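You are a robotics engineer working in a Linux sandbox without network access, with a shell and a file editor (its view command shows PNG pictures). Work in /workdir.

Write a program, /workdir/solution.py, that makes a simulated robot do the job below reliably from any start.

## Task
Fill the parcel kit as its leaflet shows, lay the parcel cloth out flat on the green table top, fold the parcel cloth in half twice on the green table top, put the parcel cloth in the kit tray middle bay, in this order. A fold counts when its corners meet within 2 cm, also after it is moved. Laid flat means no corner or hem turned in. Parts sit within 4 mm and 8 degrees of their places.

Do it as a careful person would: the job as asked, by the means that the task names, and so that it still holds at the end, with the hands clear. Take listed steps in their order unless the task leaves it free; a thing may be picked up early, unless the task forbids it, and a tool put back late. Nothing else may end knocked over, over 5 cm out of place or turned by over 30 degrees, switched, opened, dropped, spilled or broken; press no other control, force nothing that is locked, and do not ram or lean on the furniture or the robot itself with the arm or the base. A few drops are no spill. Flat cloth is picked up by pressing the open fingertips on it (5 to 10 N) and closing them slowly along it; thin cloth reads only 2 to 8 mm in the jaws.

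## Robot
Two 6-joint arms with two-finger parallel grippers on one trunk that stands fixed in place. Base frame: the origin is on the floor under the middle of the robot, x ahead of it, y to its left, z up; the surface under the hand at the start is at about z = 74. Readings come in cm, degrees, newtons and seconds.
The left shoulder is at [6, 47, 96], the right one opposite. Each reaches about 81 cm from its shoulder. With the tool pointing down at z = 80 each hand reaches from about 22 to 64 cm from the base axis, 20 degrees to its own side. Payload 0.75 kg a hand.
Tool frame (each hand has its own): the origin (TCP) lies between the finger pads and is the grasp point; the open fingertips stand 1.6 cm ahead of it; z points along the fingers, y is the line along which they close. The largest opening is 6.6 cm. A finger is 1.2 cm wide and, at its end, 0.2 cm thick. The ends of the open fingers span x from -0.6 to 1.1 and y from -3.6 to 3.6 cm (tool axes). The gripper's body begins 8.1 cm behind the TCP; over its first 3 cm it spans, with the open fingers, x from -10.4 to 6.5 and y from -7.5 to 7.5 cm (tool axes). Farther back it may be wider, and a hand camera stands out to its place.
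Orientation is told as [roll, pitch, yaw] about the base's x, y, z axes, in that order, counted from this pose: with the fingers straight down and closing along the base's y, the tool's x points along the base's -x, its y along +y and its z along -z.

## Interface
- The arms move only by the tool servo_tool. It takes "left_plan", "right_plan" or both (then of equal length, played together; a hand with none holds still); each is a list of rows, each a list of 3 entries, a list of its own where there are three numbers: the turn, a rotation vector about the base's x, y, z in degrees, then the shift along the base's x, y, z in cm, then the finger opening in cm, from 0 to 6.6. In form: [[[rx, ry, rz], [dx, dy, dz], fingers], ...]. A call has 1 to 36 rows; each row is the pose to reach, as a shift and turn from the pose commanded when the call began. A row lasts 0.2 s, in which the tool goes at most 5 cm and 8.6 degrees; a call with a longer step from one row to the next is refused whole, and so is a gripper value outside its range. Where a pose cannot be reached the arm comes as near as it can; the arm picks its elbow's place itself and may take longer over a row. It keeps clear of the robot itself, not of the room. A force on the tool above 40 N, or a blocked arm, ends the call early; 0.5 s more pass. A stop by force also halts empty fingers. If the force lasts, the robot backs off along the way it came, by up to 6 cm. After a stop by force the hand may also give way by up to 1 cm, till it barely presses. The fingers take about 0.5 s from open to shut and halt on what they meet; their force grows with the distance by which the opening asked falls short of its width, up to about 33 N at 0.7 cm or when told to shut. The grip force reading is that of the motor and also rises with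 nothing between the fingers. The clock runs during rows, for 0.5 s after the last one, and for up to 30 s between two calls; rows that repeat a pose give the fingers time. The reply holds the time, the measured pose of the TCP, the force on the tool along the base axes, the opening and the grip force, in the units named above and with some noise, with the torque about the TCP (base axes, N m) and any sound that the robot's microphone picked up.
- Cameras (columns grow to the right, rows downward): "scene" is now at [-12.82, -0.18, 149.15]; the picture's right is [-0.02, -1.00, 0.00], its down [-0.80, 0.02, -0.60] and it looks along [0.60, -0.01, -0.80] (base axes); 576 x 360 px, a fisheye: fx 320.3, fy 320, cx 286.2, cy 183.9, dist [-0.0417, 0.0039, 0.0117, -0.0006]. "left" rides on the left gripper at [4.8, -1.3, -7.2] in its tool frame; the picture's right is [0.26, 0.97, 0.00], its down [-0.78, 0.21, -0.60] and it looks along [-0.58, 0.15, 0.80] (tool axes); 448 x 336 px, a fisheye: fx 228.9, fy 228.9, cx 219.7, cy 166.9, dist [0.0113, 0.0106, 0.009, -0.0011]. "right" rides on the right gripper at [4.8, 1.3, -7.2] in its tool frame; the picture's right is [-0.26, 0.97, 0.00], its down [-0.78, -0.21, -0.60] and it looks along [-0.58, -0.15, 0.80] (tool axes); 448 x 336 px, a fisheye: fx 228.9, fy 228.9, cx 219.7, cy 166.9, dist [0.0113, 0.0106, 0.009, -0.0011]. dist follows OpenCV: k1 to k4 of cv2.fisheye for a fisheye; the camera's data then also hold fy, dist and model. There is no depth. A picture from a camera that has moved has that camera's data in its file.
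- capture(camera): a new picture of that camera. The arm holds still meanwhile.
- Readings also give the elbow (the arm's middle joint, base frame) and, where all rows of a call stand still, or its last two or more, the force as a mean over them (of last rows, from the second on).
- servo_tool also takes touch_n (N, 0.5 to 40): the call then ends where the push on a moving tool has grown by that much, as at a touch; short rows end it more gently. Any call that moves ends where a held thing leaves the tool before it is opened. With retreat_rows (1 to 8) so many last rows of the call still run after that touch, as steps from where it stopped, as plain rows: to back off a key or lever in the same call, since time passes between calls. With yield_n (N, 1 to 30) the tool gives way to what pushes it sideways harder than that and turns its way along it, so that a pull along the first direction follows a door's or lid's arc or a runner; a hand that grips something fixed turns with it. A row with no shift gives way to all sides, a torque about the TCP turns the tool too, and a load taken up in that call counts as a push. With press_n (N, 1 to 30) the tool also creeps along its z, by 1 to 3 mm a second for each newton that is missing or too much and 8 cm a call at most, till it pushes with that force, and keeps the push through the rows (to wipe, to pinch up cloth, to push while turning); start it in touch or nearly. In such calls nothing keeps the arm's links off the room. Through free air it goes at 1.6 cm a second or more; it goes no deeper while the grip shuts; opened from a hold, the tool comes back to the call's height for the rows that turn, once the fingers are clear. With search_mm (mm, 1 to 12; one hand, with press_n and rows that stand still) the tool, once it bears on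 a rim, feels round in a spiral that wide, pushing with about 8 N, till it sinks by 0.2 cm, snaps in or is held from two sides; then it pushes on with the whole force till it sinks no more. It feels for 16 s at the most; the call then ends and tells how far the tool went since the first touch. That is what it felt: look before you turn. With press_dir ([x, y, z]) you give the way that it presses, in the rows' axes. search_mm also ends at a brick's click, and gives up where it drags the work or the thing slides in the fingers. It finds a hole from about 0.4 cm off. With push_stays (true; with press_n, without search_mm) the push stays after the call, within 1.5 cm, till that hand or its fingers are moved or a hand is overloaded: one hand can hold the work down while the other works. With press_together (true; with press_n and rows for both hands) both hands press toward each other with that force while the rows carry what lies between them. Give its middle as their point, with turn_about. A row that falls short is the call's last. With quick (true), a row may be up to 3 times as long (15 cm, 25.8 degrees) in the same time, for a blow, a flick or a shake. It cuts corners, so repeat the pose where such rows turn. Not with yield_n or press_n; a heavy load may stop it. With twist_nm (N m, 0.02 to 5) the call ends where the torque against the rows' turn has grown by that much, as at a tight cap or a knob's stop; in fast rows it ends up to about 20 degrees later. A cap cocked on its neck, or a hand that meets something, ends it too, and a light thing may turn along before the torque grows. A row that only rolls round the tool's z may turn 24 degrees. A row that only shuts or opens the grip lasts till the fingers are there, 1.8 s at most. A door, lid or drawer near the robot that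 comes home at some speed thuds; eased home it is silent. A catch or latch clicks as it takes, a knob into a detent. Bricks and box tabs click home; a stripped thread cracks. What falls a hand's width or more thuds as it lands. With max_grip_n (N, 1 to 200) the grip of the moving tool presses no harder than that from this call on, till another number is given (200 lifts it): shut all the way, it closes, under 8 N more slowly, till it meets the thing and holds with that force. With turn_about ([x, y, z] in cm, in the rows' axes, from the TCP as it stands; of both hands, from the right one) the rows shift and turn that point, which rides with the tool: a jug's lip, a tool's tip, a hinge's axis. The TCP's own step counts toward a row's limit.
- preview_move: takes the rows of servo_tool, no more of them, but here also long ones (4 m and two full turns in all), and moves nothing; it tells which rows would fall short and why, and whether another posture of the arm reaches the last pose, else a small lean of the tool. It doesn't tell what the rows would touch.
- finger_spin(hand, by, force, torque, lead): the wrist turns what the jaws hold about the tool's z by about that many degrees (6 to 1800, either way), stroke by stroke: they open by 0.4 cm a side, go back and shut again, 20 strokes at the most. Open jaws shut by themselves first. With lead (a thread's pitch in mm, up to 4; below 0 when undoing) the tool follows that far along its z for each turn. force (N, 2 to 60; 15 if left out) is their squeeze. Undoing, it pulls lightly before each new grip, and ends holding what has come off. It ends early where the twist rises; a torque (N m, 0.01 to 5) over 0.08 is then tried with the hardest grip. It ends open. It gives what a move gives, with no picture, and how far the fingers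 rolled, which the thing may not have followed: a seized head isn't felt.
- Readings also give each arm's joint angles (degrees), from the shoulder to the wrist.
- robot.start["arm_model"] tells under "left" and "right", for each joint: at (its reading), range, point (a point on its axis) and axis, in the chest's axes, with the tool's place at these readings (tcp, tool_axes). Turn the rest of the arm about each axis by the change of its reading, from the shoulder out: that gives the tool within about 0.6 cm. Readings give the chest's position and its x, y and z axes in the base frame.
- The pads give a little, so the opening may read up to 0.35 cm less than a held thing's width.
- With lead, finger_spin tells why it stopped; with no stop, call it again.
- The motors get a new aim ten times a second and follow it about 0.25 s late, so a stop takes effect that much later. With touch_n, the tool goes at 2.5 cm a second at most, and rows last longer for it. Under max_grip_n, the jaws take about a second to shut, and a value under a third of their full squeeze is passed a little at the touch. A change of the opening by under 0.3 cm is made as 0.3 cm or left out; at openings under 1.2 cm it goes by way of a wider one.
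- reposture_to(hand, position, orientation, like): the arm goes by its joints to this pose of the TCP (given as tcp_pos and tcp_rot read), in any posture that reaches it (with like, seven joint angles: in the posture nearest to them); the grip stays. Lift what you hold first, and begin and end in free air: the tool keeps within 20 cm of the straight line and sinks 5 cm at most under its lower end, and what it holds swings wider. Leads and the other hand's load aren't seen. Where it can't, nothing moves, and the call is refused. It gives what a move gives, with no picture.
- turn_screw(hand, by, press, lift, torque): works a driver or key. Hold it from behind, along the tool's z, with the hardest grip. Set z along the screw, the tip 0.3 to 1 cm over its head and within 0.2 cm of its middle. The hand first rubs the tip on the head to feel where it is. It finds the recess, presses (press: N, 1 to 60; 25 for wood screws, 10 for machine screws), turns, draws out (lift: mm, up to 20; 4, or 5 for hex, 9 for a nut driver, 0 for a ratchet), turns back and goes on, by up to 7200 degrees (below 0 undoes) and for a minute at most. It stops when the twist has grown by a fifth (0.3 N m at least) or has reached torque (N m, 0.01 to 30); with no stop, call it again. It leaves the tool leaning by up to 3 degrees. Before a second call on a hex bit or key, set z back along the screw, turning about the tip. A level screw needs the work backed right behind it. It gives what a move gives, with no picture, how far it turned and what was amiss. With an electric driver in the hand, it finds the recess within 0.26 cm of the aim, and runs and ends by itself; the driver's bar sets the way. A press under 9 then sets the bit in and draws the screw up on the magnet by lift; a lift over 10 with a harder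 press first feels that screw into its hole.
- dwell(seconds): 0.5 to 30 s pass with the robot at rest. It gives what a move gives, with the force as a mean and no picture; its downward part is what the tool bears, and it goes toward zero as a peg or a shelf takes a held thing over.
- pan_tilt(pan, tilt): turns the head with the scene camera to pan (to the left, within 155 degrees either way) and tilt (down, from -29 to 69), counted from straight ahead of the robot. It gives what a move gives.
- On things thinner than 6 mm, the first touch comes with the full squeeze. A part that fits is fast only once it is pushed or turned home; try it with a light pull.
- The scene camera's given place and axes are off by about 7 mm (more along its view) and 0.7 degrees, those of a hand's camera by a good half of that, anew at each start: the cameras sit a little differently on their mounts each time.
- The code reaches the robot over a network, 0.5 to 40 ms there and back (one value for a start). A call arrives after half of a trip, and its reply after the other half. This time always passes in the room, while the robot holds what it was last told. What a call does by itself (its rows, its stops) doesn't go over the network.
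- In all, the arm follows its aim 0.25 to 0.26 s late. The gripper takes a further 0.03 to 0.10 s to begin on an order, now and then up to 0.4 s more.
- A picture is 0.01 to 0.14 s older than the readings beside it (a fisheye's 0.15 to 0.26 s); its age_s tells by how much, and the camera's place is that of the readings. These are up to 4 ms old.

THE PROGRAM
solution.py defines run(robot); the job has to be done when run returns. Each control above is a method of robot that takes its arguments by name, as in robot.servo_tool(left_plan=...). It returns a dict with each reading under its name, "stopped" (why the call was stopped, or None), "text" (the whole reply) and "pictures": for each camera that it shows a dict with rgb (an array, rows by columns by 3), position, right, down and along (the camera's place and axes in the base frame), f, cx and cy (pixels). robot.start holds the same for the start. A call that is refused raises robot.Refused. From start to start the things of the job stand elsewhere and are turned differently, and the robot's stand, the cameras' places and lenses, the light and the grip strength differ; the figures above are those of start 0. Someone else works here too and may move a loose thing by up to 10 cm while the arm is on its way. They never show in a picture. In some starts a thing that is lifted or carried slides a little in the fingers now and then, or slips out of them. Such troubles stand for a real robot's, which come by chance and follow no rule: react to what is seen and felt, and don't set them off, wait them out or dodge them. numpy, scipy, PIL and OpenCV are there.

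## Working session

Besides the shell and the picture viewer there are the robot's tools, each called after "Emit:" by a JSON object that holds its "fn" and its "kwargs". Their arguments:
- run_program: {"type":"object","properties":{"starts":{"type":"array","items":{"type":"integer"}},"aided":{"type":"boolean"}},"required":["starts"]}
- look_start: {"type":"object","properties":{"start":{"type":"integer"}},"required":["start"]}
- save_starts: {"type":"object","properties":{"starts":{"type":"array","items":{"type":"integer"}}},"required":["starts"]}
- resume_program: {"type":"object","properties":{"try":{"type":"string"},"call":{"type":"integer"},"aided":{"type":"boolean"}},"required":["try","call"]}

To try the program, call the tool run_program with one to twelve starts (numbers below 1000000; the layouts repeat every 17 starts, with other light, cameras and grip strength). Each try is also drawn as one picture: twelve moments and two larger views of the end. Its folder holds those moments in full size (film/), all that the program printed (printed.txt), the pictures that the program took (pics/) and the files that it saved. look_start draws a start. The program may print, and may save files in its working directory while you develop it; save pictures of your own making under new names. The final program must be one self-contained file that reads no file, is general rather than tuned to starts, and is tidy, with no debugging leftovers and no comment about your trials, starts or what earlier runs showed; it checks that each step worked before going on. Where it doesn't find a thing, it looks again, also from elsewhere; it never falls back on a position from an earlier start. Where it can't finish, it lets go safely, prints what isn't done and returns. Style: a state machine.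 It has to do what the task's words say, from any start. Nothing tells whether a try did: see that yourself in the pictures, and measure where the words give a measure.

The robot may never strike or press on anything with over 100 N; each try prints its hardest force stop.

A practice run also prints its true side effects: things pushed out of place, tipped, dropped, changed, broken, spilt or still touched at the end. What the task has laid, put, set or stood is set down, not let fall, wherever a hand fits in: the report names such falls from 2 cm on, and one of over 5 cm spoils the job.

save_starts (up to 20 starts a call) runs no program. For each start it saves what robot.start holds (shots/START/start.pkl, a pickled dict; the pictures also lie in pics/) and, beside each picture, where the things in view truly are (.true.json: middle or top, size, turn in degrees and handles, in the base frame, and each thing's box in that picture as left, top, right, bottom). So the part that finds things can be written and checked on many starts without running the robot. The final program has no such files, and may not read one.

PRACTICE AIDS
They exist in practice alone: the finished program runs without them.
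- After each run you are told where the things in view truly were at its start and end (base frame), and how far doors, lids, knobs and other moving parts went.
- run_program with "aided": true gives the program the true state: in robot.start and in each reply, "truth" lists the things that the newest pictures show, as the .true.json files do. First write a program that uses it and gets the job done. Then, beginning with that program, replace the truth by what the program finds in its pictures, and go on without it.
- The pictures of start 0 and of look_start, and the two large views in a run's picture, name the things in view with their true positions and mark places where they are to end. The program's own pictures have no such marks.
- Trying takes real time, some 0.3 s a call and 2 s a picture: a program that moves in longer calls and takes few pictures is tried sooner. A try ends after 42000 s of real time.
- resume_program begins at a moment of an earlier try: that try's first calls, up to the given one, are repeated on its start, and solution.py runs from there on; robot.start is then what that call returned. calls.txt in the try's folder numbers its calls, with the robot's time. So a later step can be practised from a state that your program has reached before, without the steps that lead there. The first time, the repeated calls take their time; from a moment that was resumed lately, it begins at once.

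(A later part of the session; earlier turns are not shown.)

```bash
cd /workdir; sed -n 1,420p src/h_cloth.py
```

```text
# ---------------------------------------------------------------- laying out, folding and stowing the cloth

class Cloth:
    """Spreads the cloth by its corners, folds it twice, and lays it in the tray.

    It is folded from far to near, then from right to left, so its four corners end at the near left.
    """

    SIZES = ((SHORT, LONG), (LONG, SHORT / 2), (LONG / 2, SHORT / 2))
    CURES = ("roll out", "roll out", "turn over", "wipe", "wipe")
    DUTIES = ("the cloth is not laid flat", "its first fold is not made", "its second fold is not made",
              "it is not in the middle bay")

    def __init__(self, rig, finder):
        self.rig, self.finder = rig, finder
        self.hands = Hands(rig, finder.cloth)
        self.outline = self.expected = self.tail = self.pinched = self.closed = None
        self.spans, self.remedies, self.areas = [], [], []
        self.rounds = self.cures = self.diagonal = self.folds = self.slides = self.stage = 0
        self.face, self.slanted = 1, False

    @property
    def board(self):
        """Where the leaflet begins, behind the place for the cloth."""
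        return apply(self.finder.leaflet.T, [[0, -LEAFLET.WIDTH / 2, 0], [0, 8, 0]])[:, 0].min()

    @property
    def wall(self):
        """Where the tray begins, to the right of the place for the cloth."""
        return apply(self.finder.tray.T, TRAY.pieces()[0])[:, 1].max()

    @property
    def place(self):
        """Where the middle of the flat cloth is to lie."""
        front = self.finder.front
        near = np.clip(front + 0.45 * (self.board - front - SHORT), front + 0.4, max(23, front + 3))
        return on_table((near + SHORT / 2, max(9.3, self.wall + 26)))

    @property
    def blunt(self):
        """How much a corner may seem to lack; on the turned cloth, a tip that was curled stands up a little."""
        return 0.9 if self.face > 0 else 1.4

    # ------------------------------------------------------------ looking

    def picture(self, arm=None):
        view = self.rig.picture(arm)
        for thing in (self.finder.leaflet, self.finder.tray):
            for piece in thing.shape.pieces():
                view.hide(apply(thing.T, piece), 2)
        dbg.view(self, view)  # DBG
        return view

    def seen(self, *views):
        return Outline(views, self.finder.front, right=min(-48, self.finder.tray.T[1, 3] - 14))

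    def expect(self, middle, one, other):
        """Notes a rectangle as the place where the cloth should now be."""
        shares = mesh(*[np.linspace(-0.54, 0.54, 7)] * 2)
        points = (middle + shares[np.abs(shares).max(1) > 0.5] @ (one, other))[:, :2]
        self.expected = np.maximum(points, (self.finder.front + 0.8, -np.inf))

    def look(self):
        """Looks at the cloth from both sides, and again wherever its border was hidden."""
        rig, finder = self.rig, self.finder
        points, self.expected = self.expected, None
        for arm in rig.arms:
            arm.grip = OPEN
        if points is None:
            rig.park(*rig.arms)
            finder.overview()
            points = self.seen(self.picture()).rim[::10]
        middle, views = points.mean(0), []
        wanted = {arm: points[np.sign(arm.shoulder[1]) * (points - middle)[:, 1] > -3] for arm in rig.arms}
        for distance in (36, 30, 38):
            goals = {arm: rig.viewpoint(arm, on_table((own.min(0) + own.max(0)) / 2), distance,
                                        pitches=(-15, -30, -45, 0), points=on_table(own)) for arm, own in wanted.items()}
            goals = {arm: T for arm, T in goals.items() if T is not None}
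            crowded = len(goals) == 2 and apart(*(arm.balls(T, OPEN) for arm, T in goals.items())) < 4
            for group in [{arm: T} for arm, T in goals.items()] if crowded else [goals]:
                rig.go_all(({rig.other(arm): rig.other(arm).park for arm in group} if crowded else {}) | group)
                views += [self.picture(arm) for arm in group]
            scene = self.picture()
            self.outline = self.seen(scene, *views)
            hidden = self.outline.rim[~self.outline.sure]
            if len(hidden) < 12:
                break
            hidden = hidden[norm(hidden - hidden[len(hidden) // 2]) < 15]
            wanted = {min(rig.arms, key=lambda arm: norm(arm.shoulder[:2] - hidden.mean(0))): hidden}
        finder.cloth.shape, finder.cloth.T = Heap(self.outline.chart, self.outline.mask), np.eye(4)
        dbg.outline(self, [scene] + views)  # DBG

    def approach(self, grabs, poses):
        """Brings the hands over their pinches, makes sure that the cloth still lies as it did, and gives their views."""
        self.hands.hover(grabs, poses)
        views = {arm: self.picture(arm) for arm in grabs}
        points, depths = on_table(self.outline.chart.xy[self.outline.mask], 0.15), self.outline.depths()[self.outline.mask]
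        gone = Outline.STEP ** 2 * max((view.sees(points) & (depths > 0.3 + 0.055 * norm(points - view.eye))
                                        & (sample(view.covered(), view.pixel(points)) < 0.2)).sum() for view in views.values())
        log('gone', gone)  # DBG
        if gone > 10:
            raise Retry("the cloth has been moved")
        return views

    def locate(self, ear, reach, views):
        """Moves an ear's tip to where the first view that shows them has its outermost edges meet, if that is within reach."""
        for view in views:
            try:
                now = Outline([view], self.finder.front, ear.tip)
            except Retry:
                continue
            rim = (on_table(now.rim) - ear.tip) @ ear.axes.T
            near = rim[now.sure & (norm(rim - rim[rim.sum(1).argmin()]) < 4.5)]
            if len(near) > 20 and np.ptp(near, axis=0).min() > 1.5:
                tip = np.percentile(near, 10, axis=0)
                log('locate', view.arm and view.arm.name, ear.tip[:2], tip, len(near), norm(near - tip).min(), (ear.tip + tip @ ear.axes)[:2])  # DBG
                if norm(tip) < reach and norm(near - tip).min() < 1.8:
                    ear.tip = ear.tip + tip @ ear.axes
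                    return tip @ ear.axes
        log('locate: not found', ear.tip[:2])  # DBG
        return np.zeros(3)

    def inspect(self):
        """Tells the step that the cloth is ready for."""
        self.look()
        leeway, late = np.clip((len(self.remedies) - np.array((4, 12))) / 8, 0, 1)
        margins = ((1.3, 1.3 + 0.7 * leeway, 1.2 + 0.4 * leeway, self.blunt + 0.6 * late), (2.4, 3.5, 2.5), (2.8, 3.5, 2.5))
        fault = self.outline.fault(self.SIZES[self.folds], *margins[self.folds])
        fault = dbg.verdict(self, fault)  # DBG
        if not fault:
            self.stage = self.folds + 1
            return ("fold" if self.slanted else "slant", "fold over", "stow")[self.folds]
        print(f"the cloth is not {'folded well' if self.folds else 'flat'} yet: {fault}")
        self.folds = self.slides = self.stage = 0
        self.slanted = False
        self.remedies.append(self.remedy())
        return self.remedies[-1]

    def remedy(self):
        """The next step towards a flat cloth: its diagonals are pulled for as long as that gains something.

        A corner that stays turned in is rolled out, or else brought to the top side and wiped out.
        """
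        self.areas.append(self.outline.area / LONG / SHORT)
        if not self.remedies:
            return "draw out"
        last = self.remedies[-1]
        row = len(list(itertools.takewhile(lambda step: step == last, self.remedies[::-1])))
        pulls = row * (last == "pull")
        if last in ("turn over", "wipe") and row < 5 and not self.outline.fault(self.SIZES[0], 2, 5, 3.2) and self.flaps():
            return "wipe"
        if ((last == "roll out" or pulls + bool(self.cures) >= 3)
                and not self.outline.fault(self.SIZES[0], 2, 3, 2.7) and self.curls()):
            self.cures += 1
            return self.CURES[(self.cures - 1) % len(self.CURES)]
        gaining = pulls < 4 or pulls < 7 and self.areas[-1] > max(self.areas[-4:-2], default=0) + 0.02
        log('frame', self.outline.frame(), self.areas[-1])  # DBG
        return "pull" if gaining and self.areas[-1] > 0.45 and self.outline.frame()[0] < 10 else "spread"

    # ------------------------------------------------------------ spreading

    def draw_out(self):
        """Drags the heap's near lobes apart and towards the robot, which bares the corners that lie in them."""
        hands, points = self.hands, self.outline.chart.xy[self.outline.mask]
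        for kind, near, aside in itertools.product((Grab, Touch), (max(29, self.finder.front + 9), 34), (0, -4)):
            ends = on_table((near, max(5 + aside, self.wall + 24))) + np.outer((1, -1), 17 * Y)
            grabs = {}
            for arm, outward, end in zip(self.rig.arms, (150, -127), ends):
                reach = points @ turn(2, outward)[:2, 0]
                start = on_table(points[reach > reach.max() - 3].mean(0))
                way = start + np.array([(0, 0, 0), (0.15, 0.35, 0), (0.35, 0.7, 0), (0.65, 0.92, 0), (1, 1, 0)]) * (end - start)
                grabs[arm] = kind.skid(way, heading(way - arm.shoulder) + 90, 1.8, 30)
            cost, plan = hands.plan(grabs)
            log('draw way', [g.point[:2] for g in grabs.values()], ends[:, :2].tolist(), cost)  # DBG
            if plan:
                self.approach(grabs, plan[0])
                hands.drag(plan, 7)
                self.expect(ends.mean(0) + 11 * X, 28 * X, 38 * Y)
                return "inspect"
        return "spread"

    def taut(self, indices, scores, middle, axes, inset, curl):
        """The ways of two fingertips that stand so far inside opposite corners, or behind a curl, and draw them to their places."""
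        outline, starts, ends = self.outline, [], []
        for k in (self.diagonal, self.diagonal + 2):
            signs, corner = np.array(((-1, -1), (1, -1), (1, 1), (-1, 1))[k]), outline.rim[indices[k]]
            if curl and norm(curl.tip[:2] - corner) < SHORT / 2:
                start, back = curl.tip - signs * (1.4 * curl.missing + 1.9, inset) @ axes, inset
            else:
                back = inset + 1.2 * (scores[k] < 0.2)
                start = outline.foothold(indices[k] + (-1) ** k * int(back / outline.STEP), inset)
                back = np.sqrt(max(norm(start[:2] - corner) ** 2 - inset ** 2, inset ** 2))
            starts.append(start)
            ends.append(middle + signs * (np.array((LONG, SHORT)) * 0.518 - (back, inset)) @ axes)
        shares, (first, last) = np.linspace(0, 1, 4), ((a - b) / 2 for a, b in (starts, ends))
        halves = (turn(2, shares * wrap(heading(last) - heading(first))) @ unit(first)
                  * np.linspace(norm(first), norm(last), 4)[:, None])
        middles = np.linspace(np.mean(starts, 0), np.mean(ends, 0), 4)
        return sorted((middles + halves, middles - halves), key=lambda way: -way[:, 1].sum())

    def tauten(self, diagonal=None, curl=None):
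        """Presses the fingertips on two opposite corners and draws them apart; tells whether the hands could.

        That is along the given diagonal, or through the curl, which is toppled first, or else along the shorter one.
        """
        hands, (_, indices, scores) = self.hands, self.outline.frame()
        tips = on_table(self.outline.rim[indices])
        yaw = heading((-1, 1, 1, -1) @ tips)
        axes = turn(2, yaw + np.clip(wrap(90 - yaw, 180), -40, 40)).T[:2]
        if diagonal is None:
            diagonal = norm(tips - curl.tip if curl else tips[:2] - tips[2:]).argmin() % 2
        self.diagonal = diagonal
        for inset, aside in itertools.product((1.6, 2.6, 3.6), (0, -2.5, 2.5)):
            ways = dict(zip(self.rig.arms, self.taut(indices, scores, self.place + aside * Y, axes, inset, curl)))
            grabs = {arm: Touch.skid(way, np.full(4, heading(way.mean(0) - arm.shoulder) + 90), 0, 15)
                     for arm, way in ways.items()}
            cost, plan = hands.plan(grabs)
            log('pull way', self.diagonal, inset, aside, [way[[0, -1], :2].tolist() for way in ways.values()], cost, plan and [list(plan[k].values()) for k in (0, -1)])  # DBG
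            if plan:
                self.approach(grabs, plan[0])
                if curl:
                    arm = min(ways, key=lambda arm: norm(ways[arm][0] - curl.tip))
                    along = axes[0] * ((curl.tip - ways[arm][0]) @ axes[0])
                    log('curl', arm.name, curl.tip[:2], curl.missing, along[:2]); dbg.quick(self, 'before topple')  # DBG
                    hands.topple(arm, plan[0][arm], along + 0.4 * unit(along))
                hands.drag(plan, 6)
                dbg.status('pulled')  # DBG
                self.tail, self.slanted = None, diagonal == 0 and not curl
                self.expect(self.place + aside * Y, LONG * axes[0], SHORT * axes[1])
                return True
        return False

    def pull(self):
        """Draws the diagonals taut by turns."""
        if self.tauten({"draw out": 0, "pull": 1 - self.diagonal, "roll out": 1 - self.diagonal}.get(self.remedies[-2])):
            return "inspect"
        self.remedies.append("spread")
        return "spread"

    def slant(self):
        """Draws the flat cloth's first diagonal taut once more: that slants it by as much as the second fold takes back."""
        self.tauten(0)
        self.slanted = True
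        return "inspect"

    def curls(self):
        """The blunt corners of the nearly flat cloth, the worst first."""
        quad = self.outline.quad()
        curls = map(Curl, quad, bisectors(quad), self.outline.chamfers(quad))
        return sorted((curl for curl in curls if curl.missing > self.blunt), key=lambda curl: -curl.missing)

    def flaps(self):
        """Where the cloth is to be wiped next: along the hem that was laid down last if that is turned in, else at a curl."""
        if self.tail is not None:
            quad = self.outline.quad()
            a, b = quad[np.argsort(quad @ self.tail)[:2]]
            missing = SHORT - 2 * norm((a + b) / 2 - quad.mean(0))
            if missing > 1.8:
                return [Curl(a + share * (b - a) - missing * self.tail, self.tail, missing) for share in (0.08, 0.92, 0.5)]
        return self.curls()[:1]

    def roll_out(self):
        """Topples the worst curl inward, so that its tip comes to the top, and draws it out."""
        self.tauten(curl=self.curls()[0])
        return "inspect"

    def wipe(self):
        """Wipes outward over what lies turned in on the top side."""
        hands, quad = self.hands, self.outline.quad()
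        for count, (tip, inward, missing) in enumerate(self.flaps()):
            for off, arm in itertools.product((0, 20, -20, 40, -40), sorted(self.rig.arms, key=lambda arm: norm(arm.shoulder - tip))):
                along, pin = turn(2, off) @ inward, 2 * missing + 1.2
                shoves = [Shove(Ear(tip + depth * inward + PLY * Z, along, np.cross(along, Z)), (-OPEN, 0), OPEN, -0.12)
                          for depth in [pin] + [5.5] * int(pin > 6.5)]
                cost, plan = hands.plan({arm: shoves[0]})
                log('wipe way', arm.name, off, tip[:2], missing, cost, plan and plan[0][arm])  # DBG
                if plan:
                    (hands.hover if count else self.approach)({arm: shoves[0]}, plan[0])
                    dbg.quick(self, 'before wipe')  # DBG
                    hands.wipe(arm, shoves)
                    dbg.quick(self, 'ear wiped', arm)  # DBG
                    break
        self.expect(quad.mean(0), quad[1] - quad[0], quad[3] - quad[0])
        return "inspect"

    def pairs(self):
        """Pairs of corners, the most promising first: those that look most like the ends of a long hem."""
        found, last = [], np.array(self.spans[-2:])
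        short = 0.25 if self.spans and last[-1] < 32.5 else 1.0 if len(last) == 2 and (abs(last - 36) < 4).all() else 0.6
        for a, b in itertools.combinations(self.outline.corners()[:7], 2):
            share, angle = self.outline.between(a.point, b.point), abs(wrap(a.inward - b.inward))
            adjacent, long = expit(28 * (0.39 - share)), expit(60 * share - 0.06 * angle - 10)
            value = 0.1 + adjacent * (long + short * (1 - long))
            for corner in (a, b):
                value *= np.interp(corner.score, (0, 0.1, 0.2, 0.4, 0.55), (0.3, 0.45, 0.7, 1.1, 1.25))
                if self.tail is not None and (corner.point - self.outline.middle) @ self.tail > 4:
                    value *= 1.25
            if self.tail is not None and last[-1] >= 40:
                value *= 1 if sum(norm(self.pinched - corner.point).min() < 8 for corner in (a, b)) == 1 else 0.1
            if 17 < norm(b.point - a.point) < LONG + 2.5:
                found.append((value, a, b))
        return sorted(found, key=lambda entry: -entry[0])

    @staticmethod
    def corner_grab(corner):
        return Grab(corner.point + 2.3 * turn(2, corner.inward)[:, 0], corner.inward + 90, 4.4,
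                    slack=30 if corner.score > 0.2 else 45)

    def lift_plan(self, corners, face):
        """The grabs that bring two corners up side by side, and to which side the cloth will trail from them.

        With face -1 that is the other side, so the cloth turns over and the corners come to lie on it as dog-ears.
        """
        left, right = self.rig.arms
        grabs = {arm: self.corner_grab(corner) for arm, corner in corners.items()}
        line, middle = grabs[left].point - grabs[right].point, (grabs[left].point + grabs[right].point) / 2
        body = sum(c.score * turn(2, c.inward)[:, 0] for c in corners.values()) + 0.02 * (self.outline.middle - middle)
        sense, swivel = face * np.sign(np.cross(body, line)[2]), wrap(90 - heading(line))
        shares = np.array([0, 0.33, 0.66, 1])
        centres = middle + shares[:, None] * (on_table((36, 6)) - middle) + (7 + 25 * shares[:, None]) * Z
        for arm, side in ((left, 1), (right, -1)):
            spin = wrap(90 - 90 * sense * face - 45 * side * sense - corners[arm].inward - swivel)
            spin = np.clip(spin, *np.array((-1, 1)) * (50 if face > 0 else 100))
            grabs[arm].stops = [*(centres + side * 0.46 * turn(2, shares * swivel) @ line),
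                                on_table((35 - 12 * sense, 9 + 18 * side), 1)]
            grabs[arm].spins = np.r_[shares, 1] * (swivel + spin)
        return grabs, sense

    def choose(self, face):
        """The best pair of corners that the hands can take: grabs, plan and side; None if there is none."""
        left, right = self.rig.arms
        pairs, ease, options = self.pairs(), {}, []
        least = 0.18 if norm(self.outline.middle - on_table((36, 5))) > 13 else 0
        for value, a, b in pairs:
            for corners in ({left: a, right: b}, {left: b, right: a}):
                for key in corners.items():
                    if key not in ease:
                        ease[key] = self.hands.ease(key[0], self.corner_grab(key[1]))
                if unit(corners[left].point - corners[right].point)[1] > -0.45 and value > least * pairs[0][0]:
                    options.append((sum(ease[key] for key in corners.items()) / 6 - np.log(value), corners))
        for cost, corners in sorted(options, key=lambda entry: entry[0])[:6]:
            if np.isfinite(cost):
                grabs, sense = self.lift_plan(corners, face)
                effort, plan = self.hands.plan(grabs)
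                log('pair', cost, effort, sense, [(a.name, c.point[:2], c.inward, c.score) for a, c in corners.items()])  # DBG
                if plan:
                    return grabs, plan, sense
        return None

    def hang(self, tips):
        """How far the cloth hangs down between the hands."""
        view, drops = self.picture(), np.arange(45, 15, -0.5)
        points = np.linspace(*tips, 15)[:, None] - drops[:, None] * Z
        covered = (sample(view.covered(), view.pixel(points)) * view.sees(points)).mean(0) > 0.25
        log('hang', drops[covered.argmax()], covered.any())  # DBG
        return np.clip(drops[covered.argmax()] - 1 if covered.any() else SHORT - 3, 24, LONG - 3)

    def spread(self, face=1):
        """Lifts two corners, stretches the cloth between them and lays it down trailing; with face -1, turned over."""
        hands = self.hands
        self.rounds += 1
        choice = self.choose(face)
        if not choice or self.rounds % 8 == 0:
            return "fetch"
        grabs, plan, sense = choice
        self.approach(grabs, plan[0])
        hands.take(grabs, plan[0])
        self.finder.cloth.T = None
        hands.carry(plan[1:-1], 2.5)
        self.lay_out(hands.stretch(plan[-2]), sense)
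        self.face *= face
        return "inspect"

    def lay_out(self, span, sense):
        """Lays down the cloth that hangs between the hands, trailing from them along x with this sense."""
        rig, hands, front = self.rig, self.hands, self.finder.front
        sides = dict(zip(rig.arms, (Y, -Y)))
        length = SHORT - 3 if span < 40 else 23.0
        if span <= 32.5:
            hands.carry(hands.onward({arm: [on_table((35, 4), 44) + span / 2 * side] for arm, side in sides.items()}), 2.5)
            length = self.hang([apply(arm.tcp, PAD) for arm in rig.arms])
        depth = min(length + 3, SHORT)
        least = front + (1.3 if front < 20 else 2.5)
        near = np.clip(self.board - SHORT - 4.4, least, max(23, least)) + (SHORT - depth) / 2
        drag = np.clip(self.board - 0.5 - near - depth if sense > 0 else near - 17.8, 2.0, 5)
        for smoothing, back, aside in itertools.product((True, False), (0, 1.5, 3.5), (0, -2.5, 3)):
            middle = on_table((near + depth / 2, max(9.3 if span > 32.5 else 6, self.wall + 8 + span / 2) + aside))
            end = middle - sense * (depth / 2 - 3 - back) * X
            way = trailing(end, sense * X, length, drag, length + 3 - depth)
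            way = way if smoothing else np.vstack([way, end + 0.8 * Z])
            landings = {arm: Grab(end + span / 2 * side, upright_yaw(arm.tcp) + 90, 4.6, slack=30)
                        for arm, side in sides.items() if smoothing}
            plan = hands.onward({arm: [*(way + span / 2 * side), *([landings[arm]] if smoothing else [])]
                                 for arm, side in sides.items()})
            if plan:
                break
        log('lay', span, sense, near, length, smoothing, back, aside, plan and list(plan[-1].values()))  # DBG
        if landings:
            hands.lay(landings, plan)
        else:
            hands.carry(plan)
            hands.release(rig.arms)
        self.tail, self.pinched = sense * X, end + np.outer((0.5, -0.5), span * Y)
        self.spans.append(span)
        self.expect(middle, X * depth, Y * max(span + 6, 34))

    def fetch(self):
        """Brings the cloth within reach of both hands, or shakes it up, by taking it with one."""
        hands, options = self.hands, []
        middle, shake = self.outline.middle, self.rounds % 8 == 0
        for corner, arm in itertools.product(self.outline.corners()[:7], self.rig.arms):
            grab = self.corner_grab(corner)
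            lead = unit(on_table((36, 3)) - middle)
            end = on_table((36, 3), 1) + 9 * lead
            grab.stops = [grab.point + 6 * Z, *([on_table((33, 3 - 8 * arm.sign), 44)] * shake), end + 6 * Z, end]
            grab.spins = np.zeros(len(grab.stops))
            options.append((hands.ease(arm, grab) / 3 - 3 * unit(corner.point - middle) @ lead - corner.score, arm, grab))
        for _, arm, grab in sorted(options, key=lambda entry: entry[0])[:6]:
            plan = hands.plan({arm: grab})[1]
            if plan:
```

```bash
cd /workdir; sed -n 420,680p src/h_cloth.py
```

```text
            if plan:
                log('fetch', arm.name, grab.point, grab.stops[-1])  # DBG
                self.approach({arm: grab}, plan[0])
                hands.take({arm: grab}, plan[0])
                self.finder.cloth.T = self.tail = None
                hands.carry(plan[1:], 2.5)
                hands.release([arm])
                return "inspect"
        raise Retry("no hand reaches the cloth")

    def put_down(self):
        """After a mishap: lowers what the hands still hold onto the middle of the table, and frees them."""
        rig, hands = self.rig, self.hands
        arms, self.expected = hands.holding, None
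        for arm in rig.arms:
            if arm not in arms:
                rig.fingers({arm: max(arm.width, 3.0)})
                rig.rise(arm)
        if len(arms) == 1:
            rig.park(rig.other(arms[0]))
        tips = np.array([apply(arm.tcp, PAD) for arm in arms])
        if arms and (tips[:, 2].max() > TABLE + 4 or tips[:, 1].max() < self.wall):
            middle, height = tips.mean(0), tips[:, 2].max() - TABLE
            offsets = (tips - middle) * (1, 1, 0)
            offsets *= 15 / max(15, norm(offsets[0]))
            lifts = [on_table(middle, 36), on_table((38, 2), 36)] * int(middle[1] < self.wall + 5)
            for x, y in ((29, 6), (33, 9), (27, 0), (36, 3)):
                way = np.array((lifts or [on_table((42, y), min(height, 36))])
                               + [on_table((x + 7, y), min(height, 36) / 2 + 1), on_table((x, y), 1)])
                plan = hands.onward({arm: way + offset for arm, offset in zip(arms, offsets)})
                if plan:
                    hands.carry(plan)
                    break
            self.tail = None
        if arms:
            hands.release(arms)

    # ------------------------------------------------------------ folding

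    def crease_grabs(self, ends, way, lift):
        """The grabs that lift the cloth by the crease between its ends, and take the crease's middle along a way."""
        ends = ends + np.outer((0.3, -0.35) if self.face > 0 else (0, 0.15), np.cross(unit(ends[0] - ends[1]), Z))
        across, grabs = unit(ends[0] - ends[1]), {}
        swivel, half = wrap(90 - heading(across)), norm(ends[0] - ends[1]) / 2 - 2.6
        for arm, sense in zip(self.rig.arms, (1, -1)):
            grab = grabs[arm] = Grab(ends.mean(0) + sense * half * across, heading(across) + 90, 4.5)
            middle = ends.mean(0) + lift * Z
            grab.stops = np.vstack([middle + sense * half * across, (middle + way[0]) / 2 + sense * half * turn(2, swivel / 2) @ across,
                                    way + sense * half * Y])
            grab.spins, grab.force = swivel * np.r_[0, 0.5, np.ones(len(way))], 6.5
        return grabs

    def fold(self):
        """Pinches the cloth at both ends of the crease, lifts it so that it hangs double, and lays it down trailing."""
        hands, quad, hang = self.hands, self.outline.quad(), SHORT / 2 - 2.2
        middles = (quad + np.roll(quad, -1, 0)) / 2
        ends = max((middles[::2], middles[1::2]), key=lambda ends: norm(ends[0] - ends[1]))
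        for x, y in itertools.product((0, 1.5, -1.5), (13.5, 11.5)):
            tips = on_table((max(29.5, self.finder.front + 6.5) + x, y))
            grabs = self.crease_grabs(ends[np.argsort(-ends[:, 1])], grazing(tips, hang, tips[0] - 20.5), hang + 5.5)
            cost, plan = hands.plan(grabs)
            log('fold way', ends[:, :2].round(1).tolist(), tips[:2], cost)  # DBG
            if plan:
                break
        else:
            print("the hands do not reach the crease")
            self.remedies.append("pull" if self.remedies[-2:] != ["pull"] * 2 else "spread")
            return self.remedies[-1]
        self.approach(grabs, plan[0])
        dbg.status('before fold')  # DBG
        hands.take(grabs, plan[0])
        dbg.quick(self, 'f-taken')  # DBG
        self.finder.cloth.T = self.tail = None
        hands.carry(plan[1:4], 2.0)
        self.rig.call("dwell", seconds=0.5)
        dbg.quick(self, 'f-hanging')  # DBG
        hands.carry(plan[4:6], 1.5)
        dbg.quick(self, 'f-grazed')  # DBG
        hands.carry(plan[6:], 1.5)
        dbg.quick(self, 'f-landed')  # DBG
        hands.loosen(grabs, 3.0, 0.1 * Z, 2.5 * (X + Z))
        dbg.quick(self, 'f-released')  # DBG
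        self.expect(tips + SHORT / 4 * X, SHORT / 2 * X, LONG * Y)
        self.folds = 1
        return "inspect"

    def fold_over(self):
        """Lifts the strip's right end with both hands, draws its left end near, and turns the one over onto the other."""
        rig, hands, quad = self.rig, self.hands, self.outline.quad()
        start, end = (row[np.argsort(row[:, 0])] for row in np.split(quad[np.argsort(quad[:, 1])], 2))
        along = unit(end[1] - start[1])
        across = np.cross(along, Z)
        ears = {rig.left: Ear(start[0], along, across), rig.right: Ear(start[1], along, -across)}
        grabs = {rig.left: Shove(ears[rig.left], (-0.6, 2.2), 4.4, 2 * PLY, (0.29, OPEN)),
                 rig.right: Shove(ears[rig.right], (-0.6, 1.4), 4.4, 2 * PLY)}
        arc = np.array([(-22.5, 22), (-18.5, 19), (-9, 13), (-3, 5.5), (0, 1.5)]) @ (along, Z)
        for y in max(5, self.wall + 24.5) + np.array([0, 1.5, -1.5]):
            move = (y - start[0, 1] - 3.8) * along
            way = np.vstack([3 * along + 6 * Z, move + arc])
            for grab in grabs.values():
                grab.stops, grab.spins = grab.point + grab.draw + way, np.zeros(len(way))
            cost, plan = hands.plan(grabs)
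            log('fold over way', start[:, :2].round(1).tolist(), y, cost, plan and list(plan[0].values()))  # DBG
            if plan:
                break
        else:
            print("the hands do not reach the end of the folded cloth")
            self.folds = 0
            return "spread"
        views = self.approach(grabs, plan[0])
        poses = {arm: shifted(T, self.locate(ears[arm], 2.5, [views[arm]])) for arm, T in plan[0].items()}
        dbg.quick(self, 'before')  # DBG
        hands.take(grabs, poses)
        dbg.quick(self, 'taken', rig.left)  # DBG
        self.finder.cloth.T = None
        pads = {arm: on_table(apply(arm.tcp, PAD)) for arm in grabs}
        tail = Ear(start[0] + move + 6 * along, -along, across)
        length = np.clip((pads[rig.left] - ears[rig.left].tip) @ along, 3.2, 3.9)

        def onto_tail(stops):
            shift = tail.tip - ears[rig.left].tip + 0.15 * across - 2 * length * along
            return hands.onward({arm: pad + shift + stops for arm, pad in pads.items()})

        hands.carry(hands.onward({arm: pad + way[:2] for arm, pad in pads.items()}) or plan[1:3], 2.2)
        self.locate(tail, 7, (self.picture(arm) for arm in (None, rig.left)))
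        dbg.quick(self, 'drawn', None, tail.tip); log('ear', length, pads[rig.left] - ears[rig.left].tip)  # DBG
        hands.carry(onto_tail(arc[1:-1] + 0.3 * along) or plan[3:-1], 2.2)
        self.locate(tail, 4, [self.picture(rig.left)])
        dbg.quick(self, 'aim', None, tail.tip)  # DBG
        hands.carry(onto_tail(np.outer((3, 1.5), Z)) or plan[-1:], 1.0)
        self.expect(tail.tip - LONG / 4 * along + SHORT / 4 * across, LONG / 2 * along, SHORT / 2 * across)
        self.folds, self.closed = 2, -along
        hands.loosen(grabs, 2.4, 1.2 * along, along + 3 * Z)
        dbg.quick(self, 'folded', rig.left)  # DBG
        rig.slide(rig.right, shifted(rig.right.tcp, 4 * Z - 14 * Y))
        hands.wipe(rig.left, [Shove(Ear(tail.tip + 4 * PLY * Z, -along, across), (-0.35, margin), OPEN, -0.23)
                              for margin in (norm(start[1] - start[0]) - 1.9, 1.9)])
        dbg.quick(self, 'wiped')  # DBG
        return "inspect"

    # ------------------------------------------------------------ stowing

    def packet(self):
        """The packet's corners, the middle of its closed edge, and the direction in which that edge faces."""
        quad = self.outline.quad()
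        middles = (quad + np.roll(quad, -1, 0)) / 2
        k = (unit(middles - quad.mean(0)) @ self.closed).argmax()
        self.closed = unit(middles[k] - middles[k - 2])
        return quad, middles[k], self.closed

    def bay(self):
        """The middle of the tray on the table, and the direction along its bays towards the robot."""
        T = self.finder.tray.T
        return on_table(pos(T)), -np.sign(T[0, 0]) * T[:3, 0]

    def lane(self, quad, goal, swivel):
        """The places of the packet's middle, and its turns, on a smooth way to the goal between tray and leaflet."""
        tray, leaflet, middle = self.finder.tray, self.finder.leaflet, quad.mean(0)
        rim = np.vstack(np.linspace(quad, np.roll(quad, 1, 0), 9)) - middle
        gate = (apply(tray.T, TRAY.half) + apply(leaflet.T, -LEAFLET.WIDTH / 2 * Y)) / 2
        marks = np.array([middle, *[gate, on_table((goal[0], self.wall))] * int(middle[1] > self.wall), goal])
        arcs = np.r_[0, np.cumsum(norm(np.diff(marks[:, :2], axis=0)))]
        shares = np.linspace(0, 1, 3 + 2 * int(arcs[-1] / 8))
        way = np.array([*(np.interp(shares * arcs[-1], arcs, marks[:, k]) for k in (0, 1)), swivel * shares]).T

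        def misfit(inner):
            way[1:-1] = inner.reshape(-1, 3)
            swept, steps = apply(pose(on_table(way, 1), turn(2, way[:, 2])), rim), np.diff(way, axis=0) * (1, 1, 0.2)
            gaps = np.minimum(box_distance(apply(inv(tray.T), swept)[..., :2], TRAY.half[:2]), leaflet.distance(swept))
            return np.r_[0.4 * steps.ravel(), np.diff(steps, axis=0).ravel(), np.maximum(3.5 - gaps, 0).ravel()]

        misfit(least_squares(misfit, way[1:-1].flatten(), max_nfev=30).x)
        gap = 3.5 - misfit(way[1:-1].copy())[6 * len(way) - 9:].max()  # DBG
        dbg.V['gap'] = gap  # DBG
        return on_table(way[::2]), way[::2, 2]

    def slide(self):
        """Slides the packet round the tray to behind its far wall, turning its closed edge towards the middle bay."""
        hands, arm = self.hands, self.rig.right
        (quad, edge, closed), (centre, inward) = self.packet(), self.bay()
        middle, swivel = quad.mean(0), wrap(heading(inward) - heading(closed))
        goal = centre - (16.4 + norm(edge - middle)) * inward
        way, spins = self.lane(quad, goal, swivel)
        grab = Grab.skid(way + turn(2, spins) @ (2.2 * np.cross(Z, closed)), heading(closed) + 90 + spins, 6.0)
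        cost, plan = hands.plan({arm: grab})
        log('slide way', middle[:2], swivel, 'gap', dbg.V['gap'], np.c_[way[:, :2], spins].round(0).tolist(), cost)  # DBG
        if not plan:
            raise Retry("the right hand cannot slide the packet")
        self.approach({arm: grab}, plan[0])
        dbg.quick(self, 'before slide')  # DBG
        hands.drag(plan, 7)
        dbg.quick(self, 'slid')  # DBG
        self.closed, self.slides = inward, self.slides + 1
        self.expect(goal, LONG / 2 * inward, SHORT / 2 * np.cross(Z, inward))
        return "inspect"

    def stow(self):
        """Pinches the packet's closed edge, and tows it over the far wall into the middle bay."""
        rig, hands, finder, arm = self.rig, self.hands, self.finder, self.rig.right
        finder.follow(finder.tray, rig.picture())
        (quad, edge, closed), (centre, inward) = self.packet(), self.bay()
        side, swivel = np.cross(Z, inward), wrap(heading(inward) - heading(closed))
        beyond, aside = (centre - edge) @ inward, (quad.mean(0) - centre) @ side
        log('packet', beyond, aside, swivel)  # DBG
        if abs(beyond - 17.4) > 2.2 + self.slides / 4 or max(abs(aside), abs(swivel) / 7) > 1 + self.slides / 2:
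            return "slide"
        grab = Shove(Ear(edge, -closed, np.cross(Z, closed)), (-0.9, 0), 5.0, 4 * PLY)
        way = np.array([(-16.4, 9.5), (-12.4, 12.7), (-6.4, 13.5), (-1.4, 11), (2.3, 7.5), (5.4, 4), (7.3, 1.7)]) @ (inward, Z)
        grab.stops = np.vstack([grab.point + grab.draw + 1.5 * inward + 6 * Z, centre + way])
        grab.spins = swivel * np.r_[0, np.ones(len(way))]
        cost, plan = hands.plan({arm: grab})
        log('stow way', edge[:2], cost, plan and [plan[0][arm], plan[-1][arm]])  # DBG
        if not plan:
            raise Retry("the right hand cannot tow the packet into the tray")
        self.approach({arm: grab}, plan[0])
        dbg.quick(self, 's-before')  # DBG
        hands.take({arm: grab}, plan[0])
        dbg.quick(self, 's-taken', arm)  # DBG
        finder.cloth.T = None
        hands.carry(plan[1:], 1.5)
        dbg.quick(self, 's-landed', arm)  # DBG
        hands.loosen([arm], 3.0, 1.2 * inward + 0.3 * Z, 3.5 * Z)
        dbg.quick(self, 's-opened')  # DBG
        return "square"

    def square(self):
        """Nudges the packet's hems against the bay's far wall."""
        hands, arm, (centre, inward) = self.hands, self.rig.right, self.bay()
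        way = np.linspace((-4.6, 3), (-7.5, 3), 3) @ (inward, np.cross(inward, Z))
        grab = Grab.skid(centre + (3 + TRAY.FLOOR + 4 * PLY) * Z + way, np.full(len(way), heading(inward)), 1.5, 15)
        plan = hands.onward({arm: [grab, *grab.stops]})
        log('jog', plan and [p[arm] for p in plan], 'far wall', centre - 12.3 * inward)  # DBG
        if plan:
            self.rig.glide({arm: [shifted(plan[0][arm], 3.5 * Z)]}, 1.5, openings={arm: grab.opening})
            hands.drag(plan, 6)
            dbg.quick(self, 'b-jogged', arm)  # DBG
        return "check"

    def check(self):
        """Looks whether the packet lies in the middle bay, inside its walls."""
        rig, tray = self.rig, self.finder.tray
        floor = apply(tray.T, mesh(np.linspace(-7, 7, 15), np.linspace(-5, 5, 11), [TRAY.FLOOR + 1]))
        walls = apply(tray.T, TRAY.lines[np.abs(TRAY.lines[:, 1]) < 10, :3])
        rig.right.grip = OPEN
        goal = rig.viewpoint(rig.right, pos(tray.T), 28, pitches=(-30, -15, -45, 0), points=walls)
        if goal is not None:
            rig.go(rig.right, goal)
        view = rig.picture(rig.right)
        filled, covered = ((sample(view.share("cloth", "white", "tinted"), view.pixel(points)) > 0.5)[view.sees(points)]
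                           for points in (floor, walls))
        log('check', filled.sum(), len(filled), covered.sum(), len(covered)); dbg.view(self, view, 'check'); dbg.quick(self, 'stowed')  # DBG
        if filled.sum() < 0.4 * len(filled) + 1:
            raise Retry("the packet is not in the middle bay")
        self.stage = len(self.DUTIES)
        return "finish"
```

```bash
cd /workdir; cat src/z_job.py; cat dev/e15.py; cat dev/build.py
```

```text
# ---------------------------------------------------------------- the job

class Job:
    """The state machine. Each state gives the name of the next one."""

    PATIENCE = {"kit": 20, "cloth": 46}

    def __init__(self, robot):
        self.rig = Rig(robot)
        self.finder = Finder(self.rig)
        self.kit = Kit(self.rig, self.finder)
        self.cloth = Cloth(self.rig, self.finder)
        self.calibrated = False
        self.views = []

    @property
    def carrier(self):
        return next((arm for arm in self.rig.arms[::-1] if arm.load), None)

    @property
    def progress(self):
        return sum(slot.thing is not None for slot in self.kit.slots) + self.cloth.stage

    def wake(self):
        rig = self.rig
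        rig.call("pan_tilt", pan=-3, tilt=52)
        rig.must({arm: arm.line(arm.tcp, pose(pos(arm.tcp) * (0, 1, 0) + (28, 0, 106), DOWN)) for arm in rig.arms})
        rig.park(*rig.arms)
        return "calibrate"

    def calibrate(self):
        self.finder.overview()
        snap('scene', self.finder.scene)  # DBG
        self.views = self.finder.calibrate()
        self.calibrated = True
        return "survey"

    def survey(self):
        self.finder.look_around(self.views)
        for t in self.finder.parts: log(t.shape.name, t.T, dbg.truth(t) if t.T is not None else '')  # DBG
        self.views = []
        return "take"

    def take(self):
        return self.kit.take() if self.kit.slot else "inspect"

    def pass_on(self):
        self.kit.pass_block()
        return "seat"

    def set_down(self):
        self.kit.set_down(self.carrier)
        return "take"

    def seat(self):
        self.kit.seat()
        return "take"

    def inspect(self):
        return self.cloth.inspect()

    def draw_out(self):
        return self.cloth.draw_out()

    def spread(self):
        return self.cloth.spread()

    def pull(self):
        return self.cloth.pull()

    def slant(self):
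        return self.cloth.slant()

    def roll_out(self):
        return self.cloth.roll_out()

    def turn_over(self):
        return self.cloth.spread(-1)

    def wipe(self):
        return self.cloth.wipe()

    def fetch(self):
        return self.cloth.fetch()

    def fold(self):
        return self.cloth.fold()

    def fold_over(self):
        return self.cloth.fold_over()

    def slide(self):
        return self.cloth.slide()

    def stow(self):
        return self.cloth.stow()

    def square(self):
        return self.cloth.square()

    def check(self):
        return self.cloth.check()

    def regain(self):
        """Lays down whatever of the cloth the hands still hold."""
        self.cloth.put_down()
        return "inspect"

    def recover(self):
        """Frees the hands, looks at everything anew, and goes back to the step that is due."""
        rig, finder, kit = self.rig, self.finder, self.kit
        for arm in rig.arms[::-1]:
            if arm.load and not holds(arm, arm.load.shape):
                if rig.other(arm).load is None:
                    arm.load.T = arm.tcp @ arm.held
                    finder.lose(arm.load)
                arm.load = None
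        if rig.left.load and rig.right.load:
            kit.let_go(rig.left, OPEN, 8)
        for arm in rig.arms:
            if not arm.load and arm.grip < 1:
                rig.fingers({arm: OPEN})
            rig.rise(arm)
        if not self.calibrated:
            rig.park(*rig.arms)
            return "calibrate"
        if not self.carrier:
            kit.check_slot()
        rig.park(*rig.arms)
        tray = finder.tray.T
        finder.refresh(finder.overview())
        snap('recover', finder.scene)  # DBG
        if not self.carrier:
            finder.look_around([finder.scene], (False, True))
            return "take"
        arm, thing = self.carrier, self.carrier.load
        moved = norm(pos(finder.tray.T) - pos(tray)) > 1
        crowded = kit.staging(arm, thing, arm.held, kit.free_spots(thing))[1] is None
        if thing.standing and thing.shape is kit.slot.shape and (moved or crowded):
            return "seat" if arm is rig.right else "pass on" if isinstance(thing.shape, Block) else "set down"
        return "set down"

    def give_up(self):
        """Puts down what the hands hold, and tells what is left to do."""
        left = [f"the {slot.shape.name} is not in its place" for slot in self.kit.slots if not slot.thing]
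        print("Not done:", "; ".join(left + list(Cloth.DUTIES[self.cloth.stage:])))
        for arm in self.rig.arms[::-1]:
            if arm.load:
                self.kit.abandon(arm)
        if not self.kit.slot:
            self.cloth.put_down()
        return "finish"

    def finish(self):
        for arm in self.rig.arms:
            self.rig.rise(arm)
        self.rig.park(*self.rig.arms)
        return "done"

    STATES = {"wake": wake, "calibrate": calibrate, "survey": survey, "take": take, "pass on": pass_on,
              "set down": set_down, "seat": seat, "recover": recover, "inspect": inspect, "draw out": draw_out,
              "pull": pull, "roll out": roll_out, "turn over": turn_over, "wipe": wipe, "spread": spread, "fetch": fetch,
              "slant": slant, "fold": fold, "fold over": fold_over, "slide": slide, "stow": stow, "square": square,
              "check": check, "regain": regain, "give up": give_up, "finish": finish}

    def run(self, state="wake"):
        best, idle = self.progress, 0
        while state != "done":
            dbg.mark(self, state, globals())  # DBG
            try:
                state = self.STATES[state](self)
            except Retry as problem:
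                print(f"{state}: {problem}")
                log('RETRY', problem)  # DBG
                state = {"give up": "finish", "finish": "done"}.get(state, "recover" if self.kit.slot else "regain")
            best, idle = max(best, self.progress), 0 if self.progress > best else idle + 1
            if idle >= self.PATIENCE["kit" if self.kit.slot else "cloth"] and state not in ("give up", "finish", "done"):
                state = "give up"


def run(robot):
    if (again := dbg.resumed(robot, globals())): return again[0].run(again[1])  # DBG
    Job(robot).run()
# ---- dev: full aided run with variants
import os, time, traceback, json
def bias(job):
    A, B = [], []
    for t in job.finder.parts:
        c = [np.array(u['centre']) for u in dbg.STATE.get('truth') or [] if u['name'] == t.shape.name]
        if t.T is not None and c:
            c = min(c, key=lambda p: norm(p - t.middle))
            if norm(c - t.middle) < 2.5: A.append(c[:2]); B.append(t.middle[:2])
    if len(A) > 3:
        A, B = np.array(A), np.array(B); a, b = A - A.mean(0), B - B.mean(0)
        ang = np.degrees(np.arctan2((a[:, 0] * b[:, 1] - a[:, 1] * b[:, 0]).sum(), (a * b).sum()))
        R = turn(2, ang); dbg.BIAS[0] = pose(np.r_[B.mean(0), 0] - R @ np.r_[A.mean(0), 0], R); log('BIAS', len(A), ang, B.mean(0) - A.mean(0))
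def ticket():
    "a number that no other start of this run has drawn"
    d = '/workdir/dev/tickets/' + os.path.basename(os.getcwd())[:3]; os.makedirs(d, exist_ok=True)
    for k in range(99):
        try: os.close(os.open(f'{d}/{k}', os.O_CREAT | os.O_EXCL)); return k
        except FileExistsError: pass

def variant(k):
    return {}
def survey(job):
    n = job.survey(); bias(job); return n
CAP = 80
def run(robot):
    job, T0 = Job(robot), time.time()
    V = variant(ticket()); dbg.V.update({'quick': 1, 'keep': 1, 'go on': 1, 'trace': 1, 'veto': 0} | V); log('XP VARIANT', V)
    def wrap_state(name, f):
        def g(job):
            late = (time.time() - T0) / 60 - CAP
            if late > 0 and name not in ('finish', 'check', 'stow', 'square') or name in ('spread', 'turn over') and late > -12 or name in ('pull', 'roll out', 'wipe') and late > -3:
                log('TIME UP'); dbg.status('end'); return 'done'
            try:
                n = f(job); log('did', name, 'min', (time.time() - T0) / 60)
                return n
            except Retry:
                if name == 'check': log('XP failed', traceback.format_exc()[-200:]); return 'finish'
                raise
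            except Exception as e:
                log('EXCEPTION', traceback.format_exc()); raise Retry('EXCEPTION ' + repr(e)[:80])
        return g
    Job.STATES = {k: wrap_state(k, f) for k, f in (Job.STATES | {'survey': survey}).items()}
    Job.PATIENCE = {'kit': 14, 'cloth': 46}; job.run(); log('REAL MIN', (time.time() - T0) / 60, 'cpu', time.process_time())
import glob,sys,re
# usage: build.py [final | driver.py]
src=''.join(open(f).read() for f in sorted(glob.glob('/workdir/src/*.py')))
open('/workdir/dev/lib.py','w').write(src)
a=sys.argv[1] if len(sys.argv)>1 else None
if a=='final': src=''.join(l for l in src.splitlines(True) if not l.rstrip().endswith('# DBG'))
elif a and a!='dev': src+='\n\n'+open(a).read()
if a: open('/workdir/solution.py','w').write(src)
```

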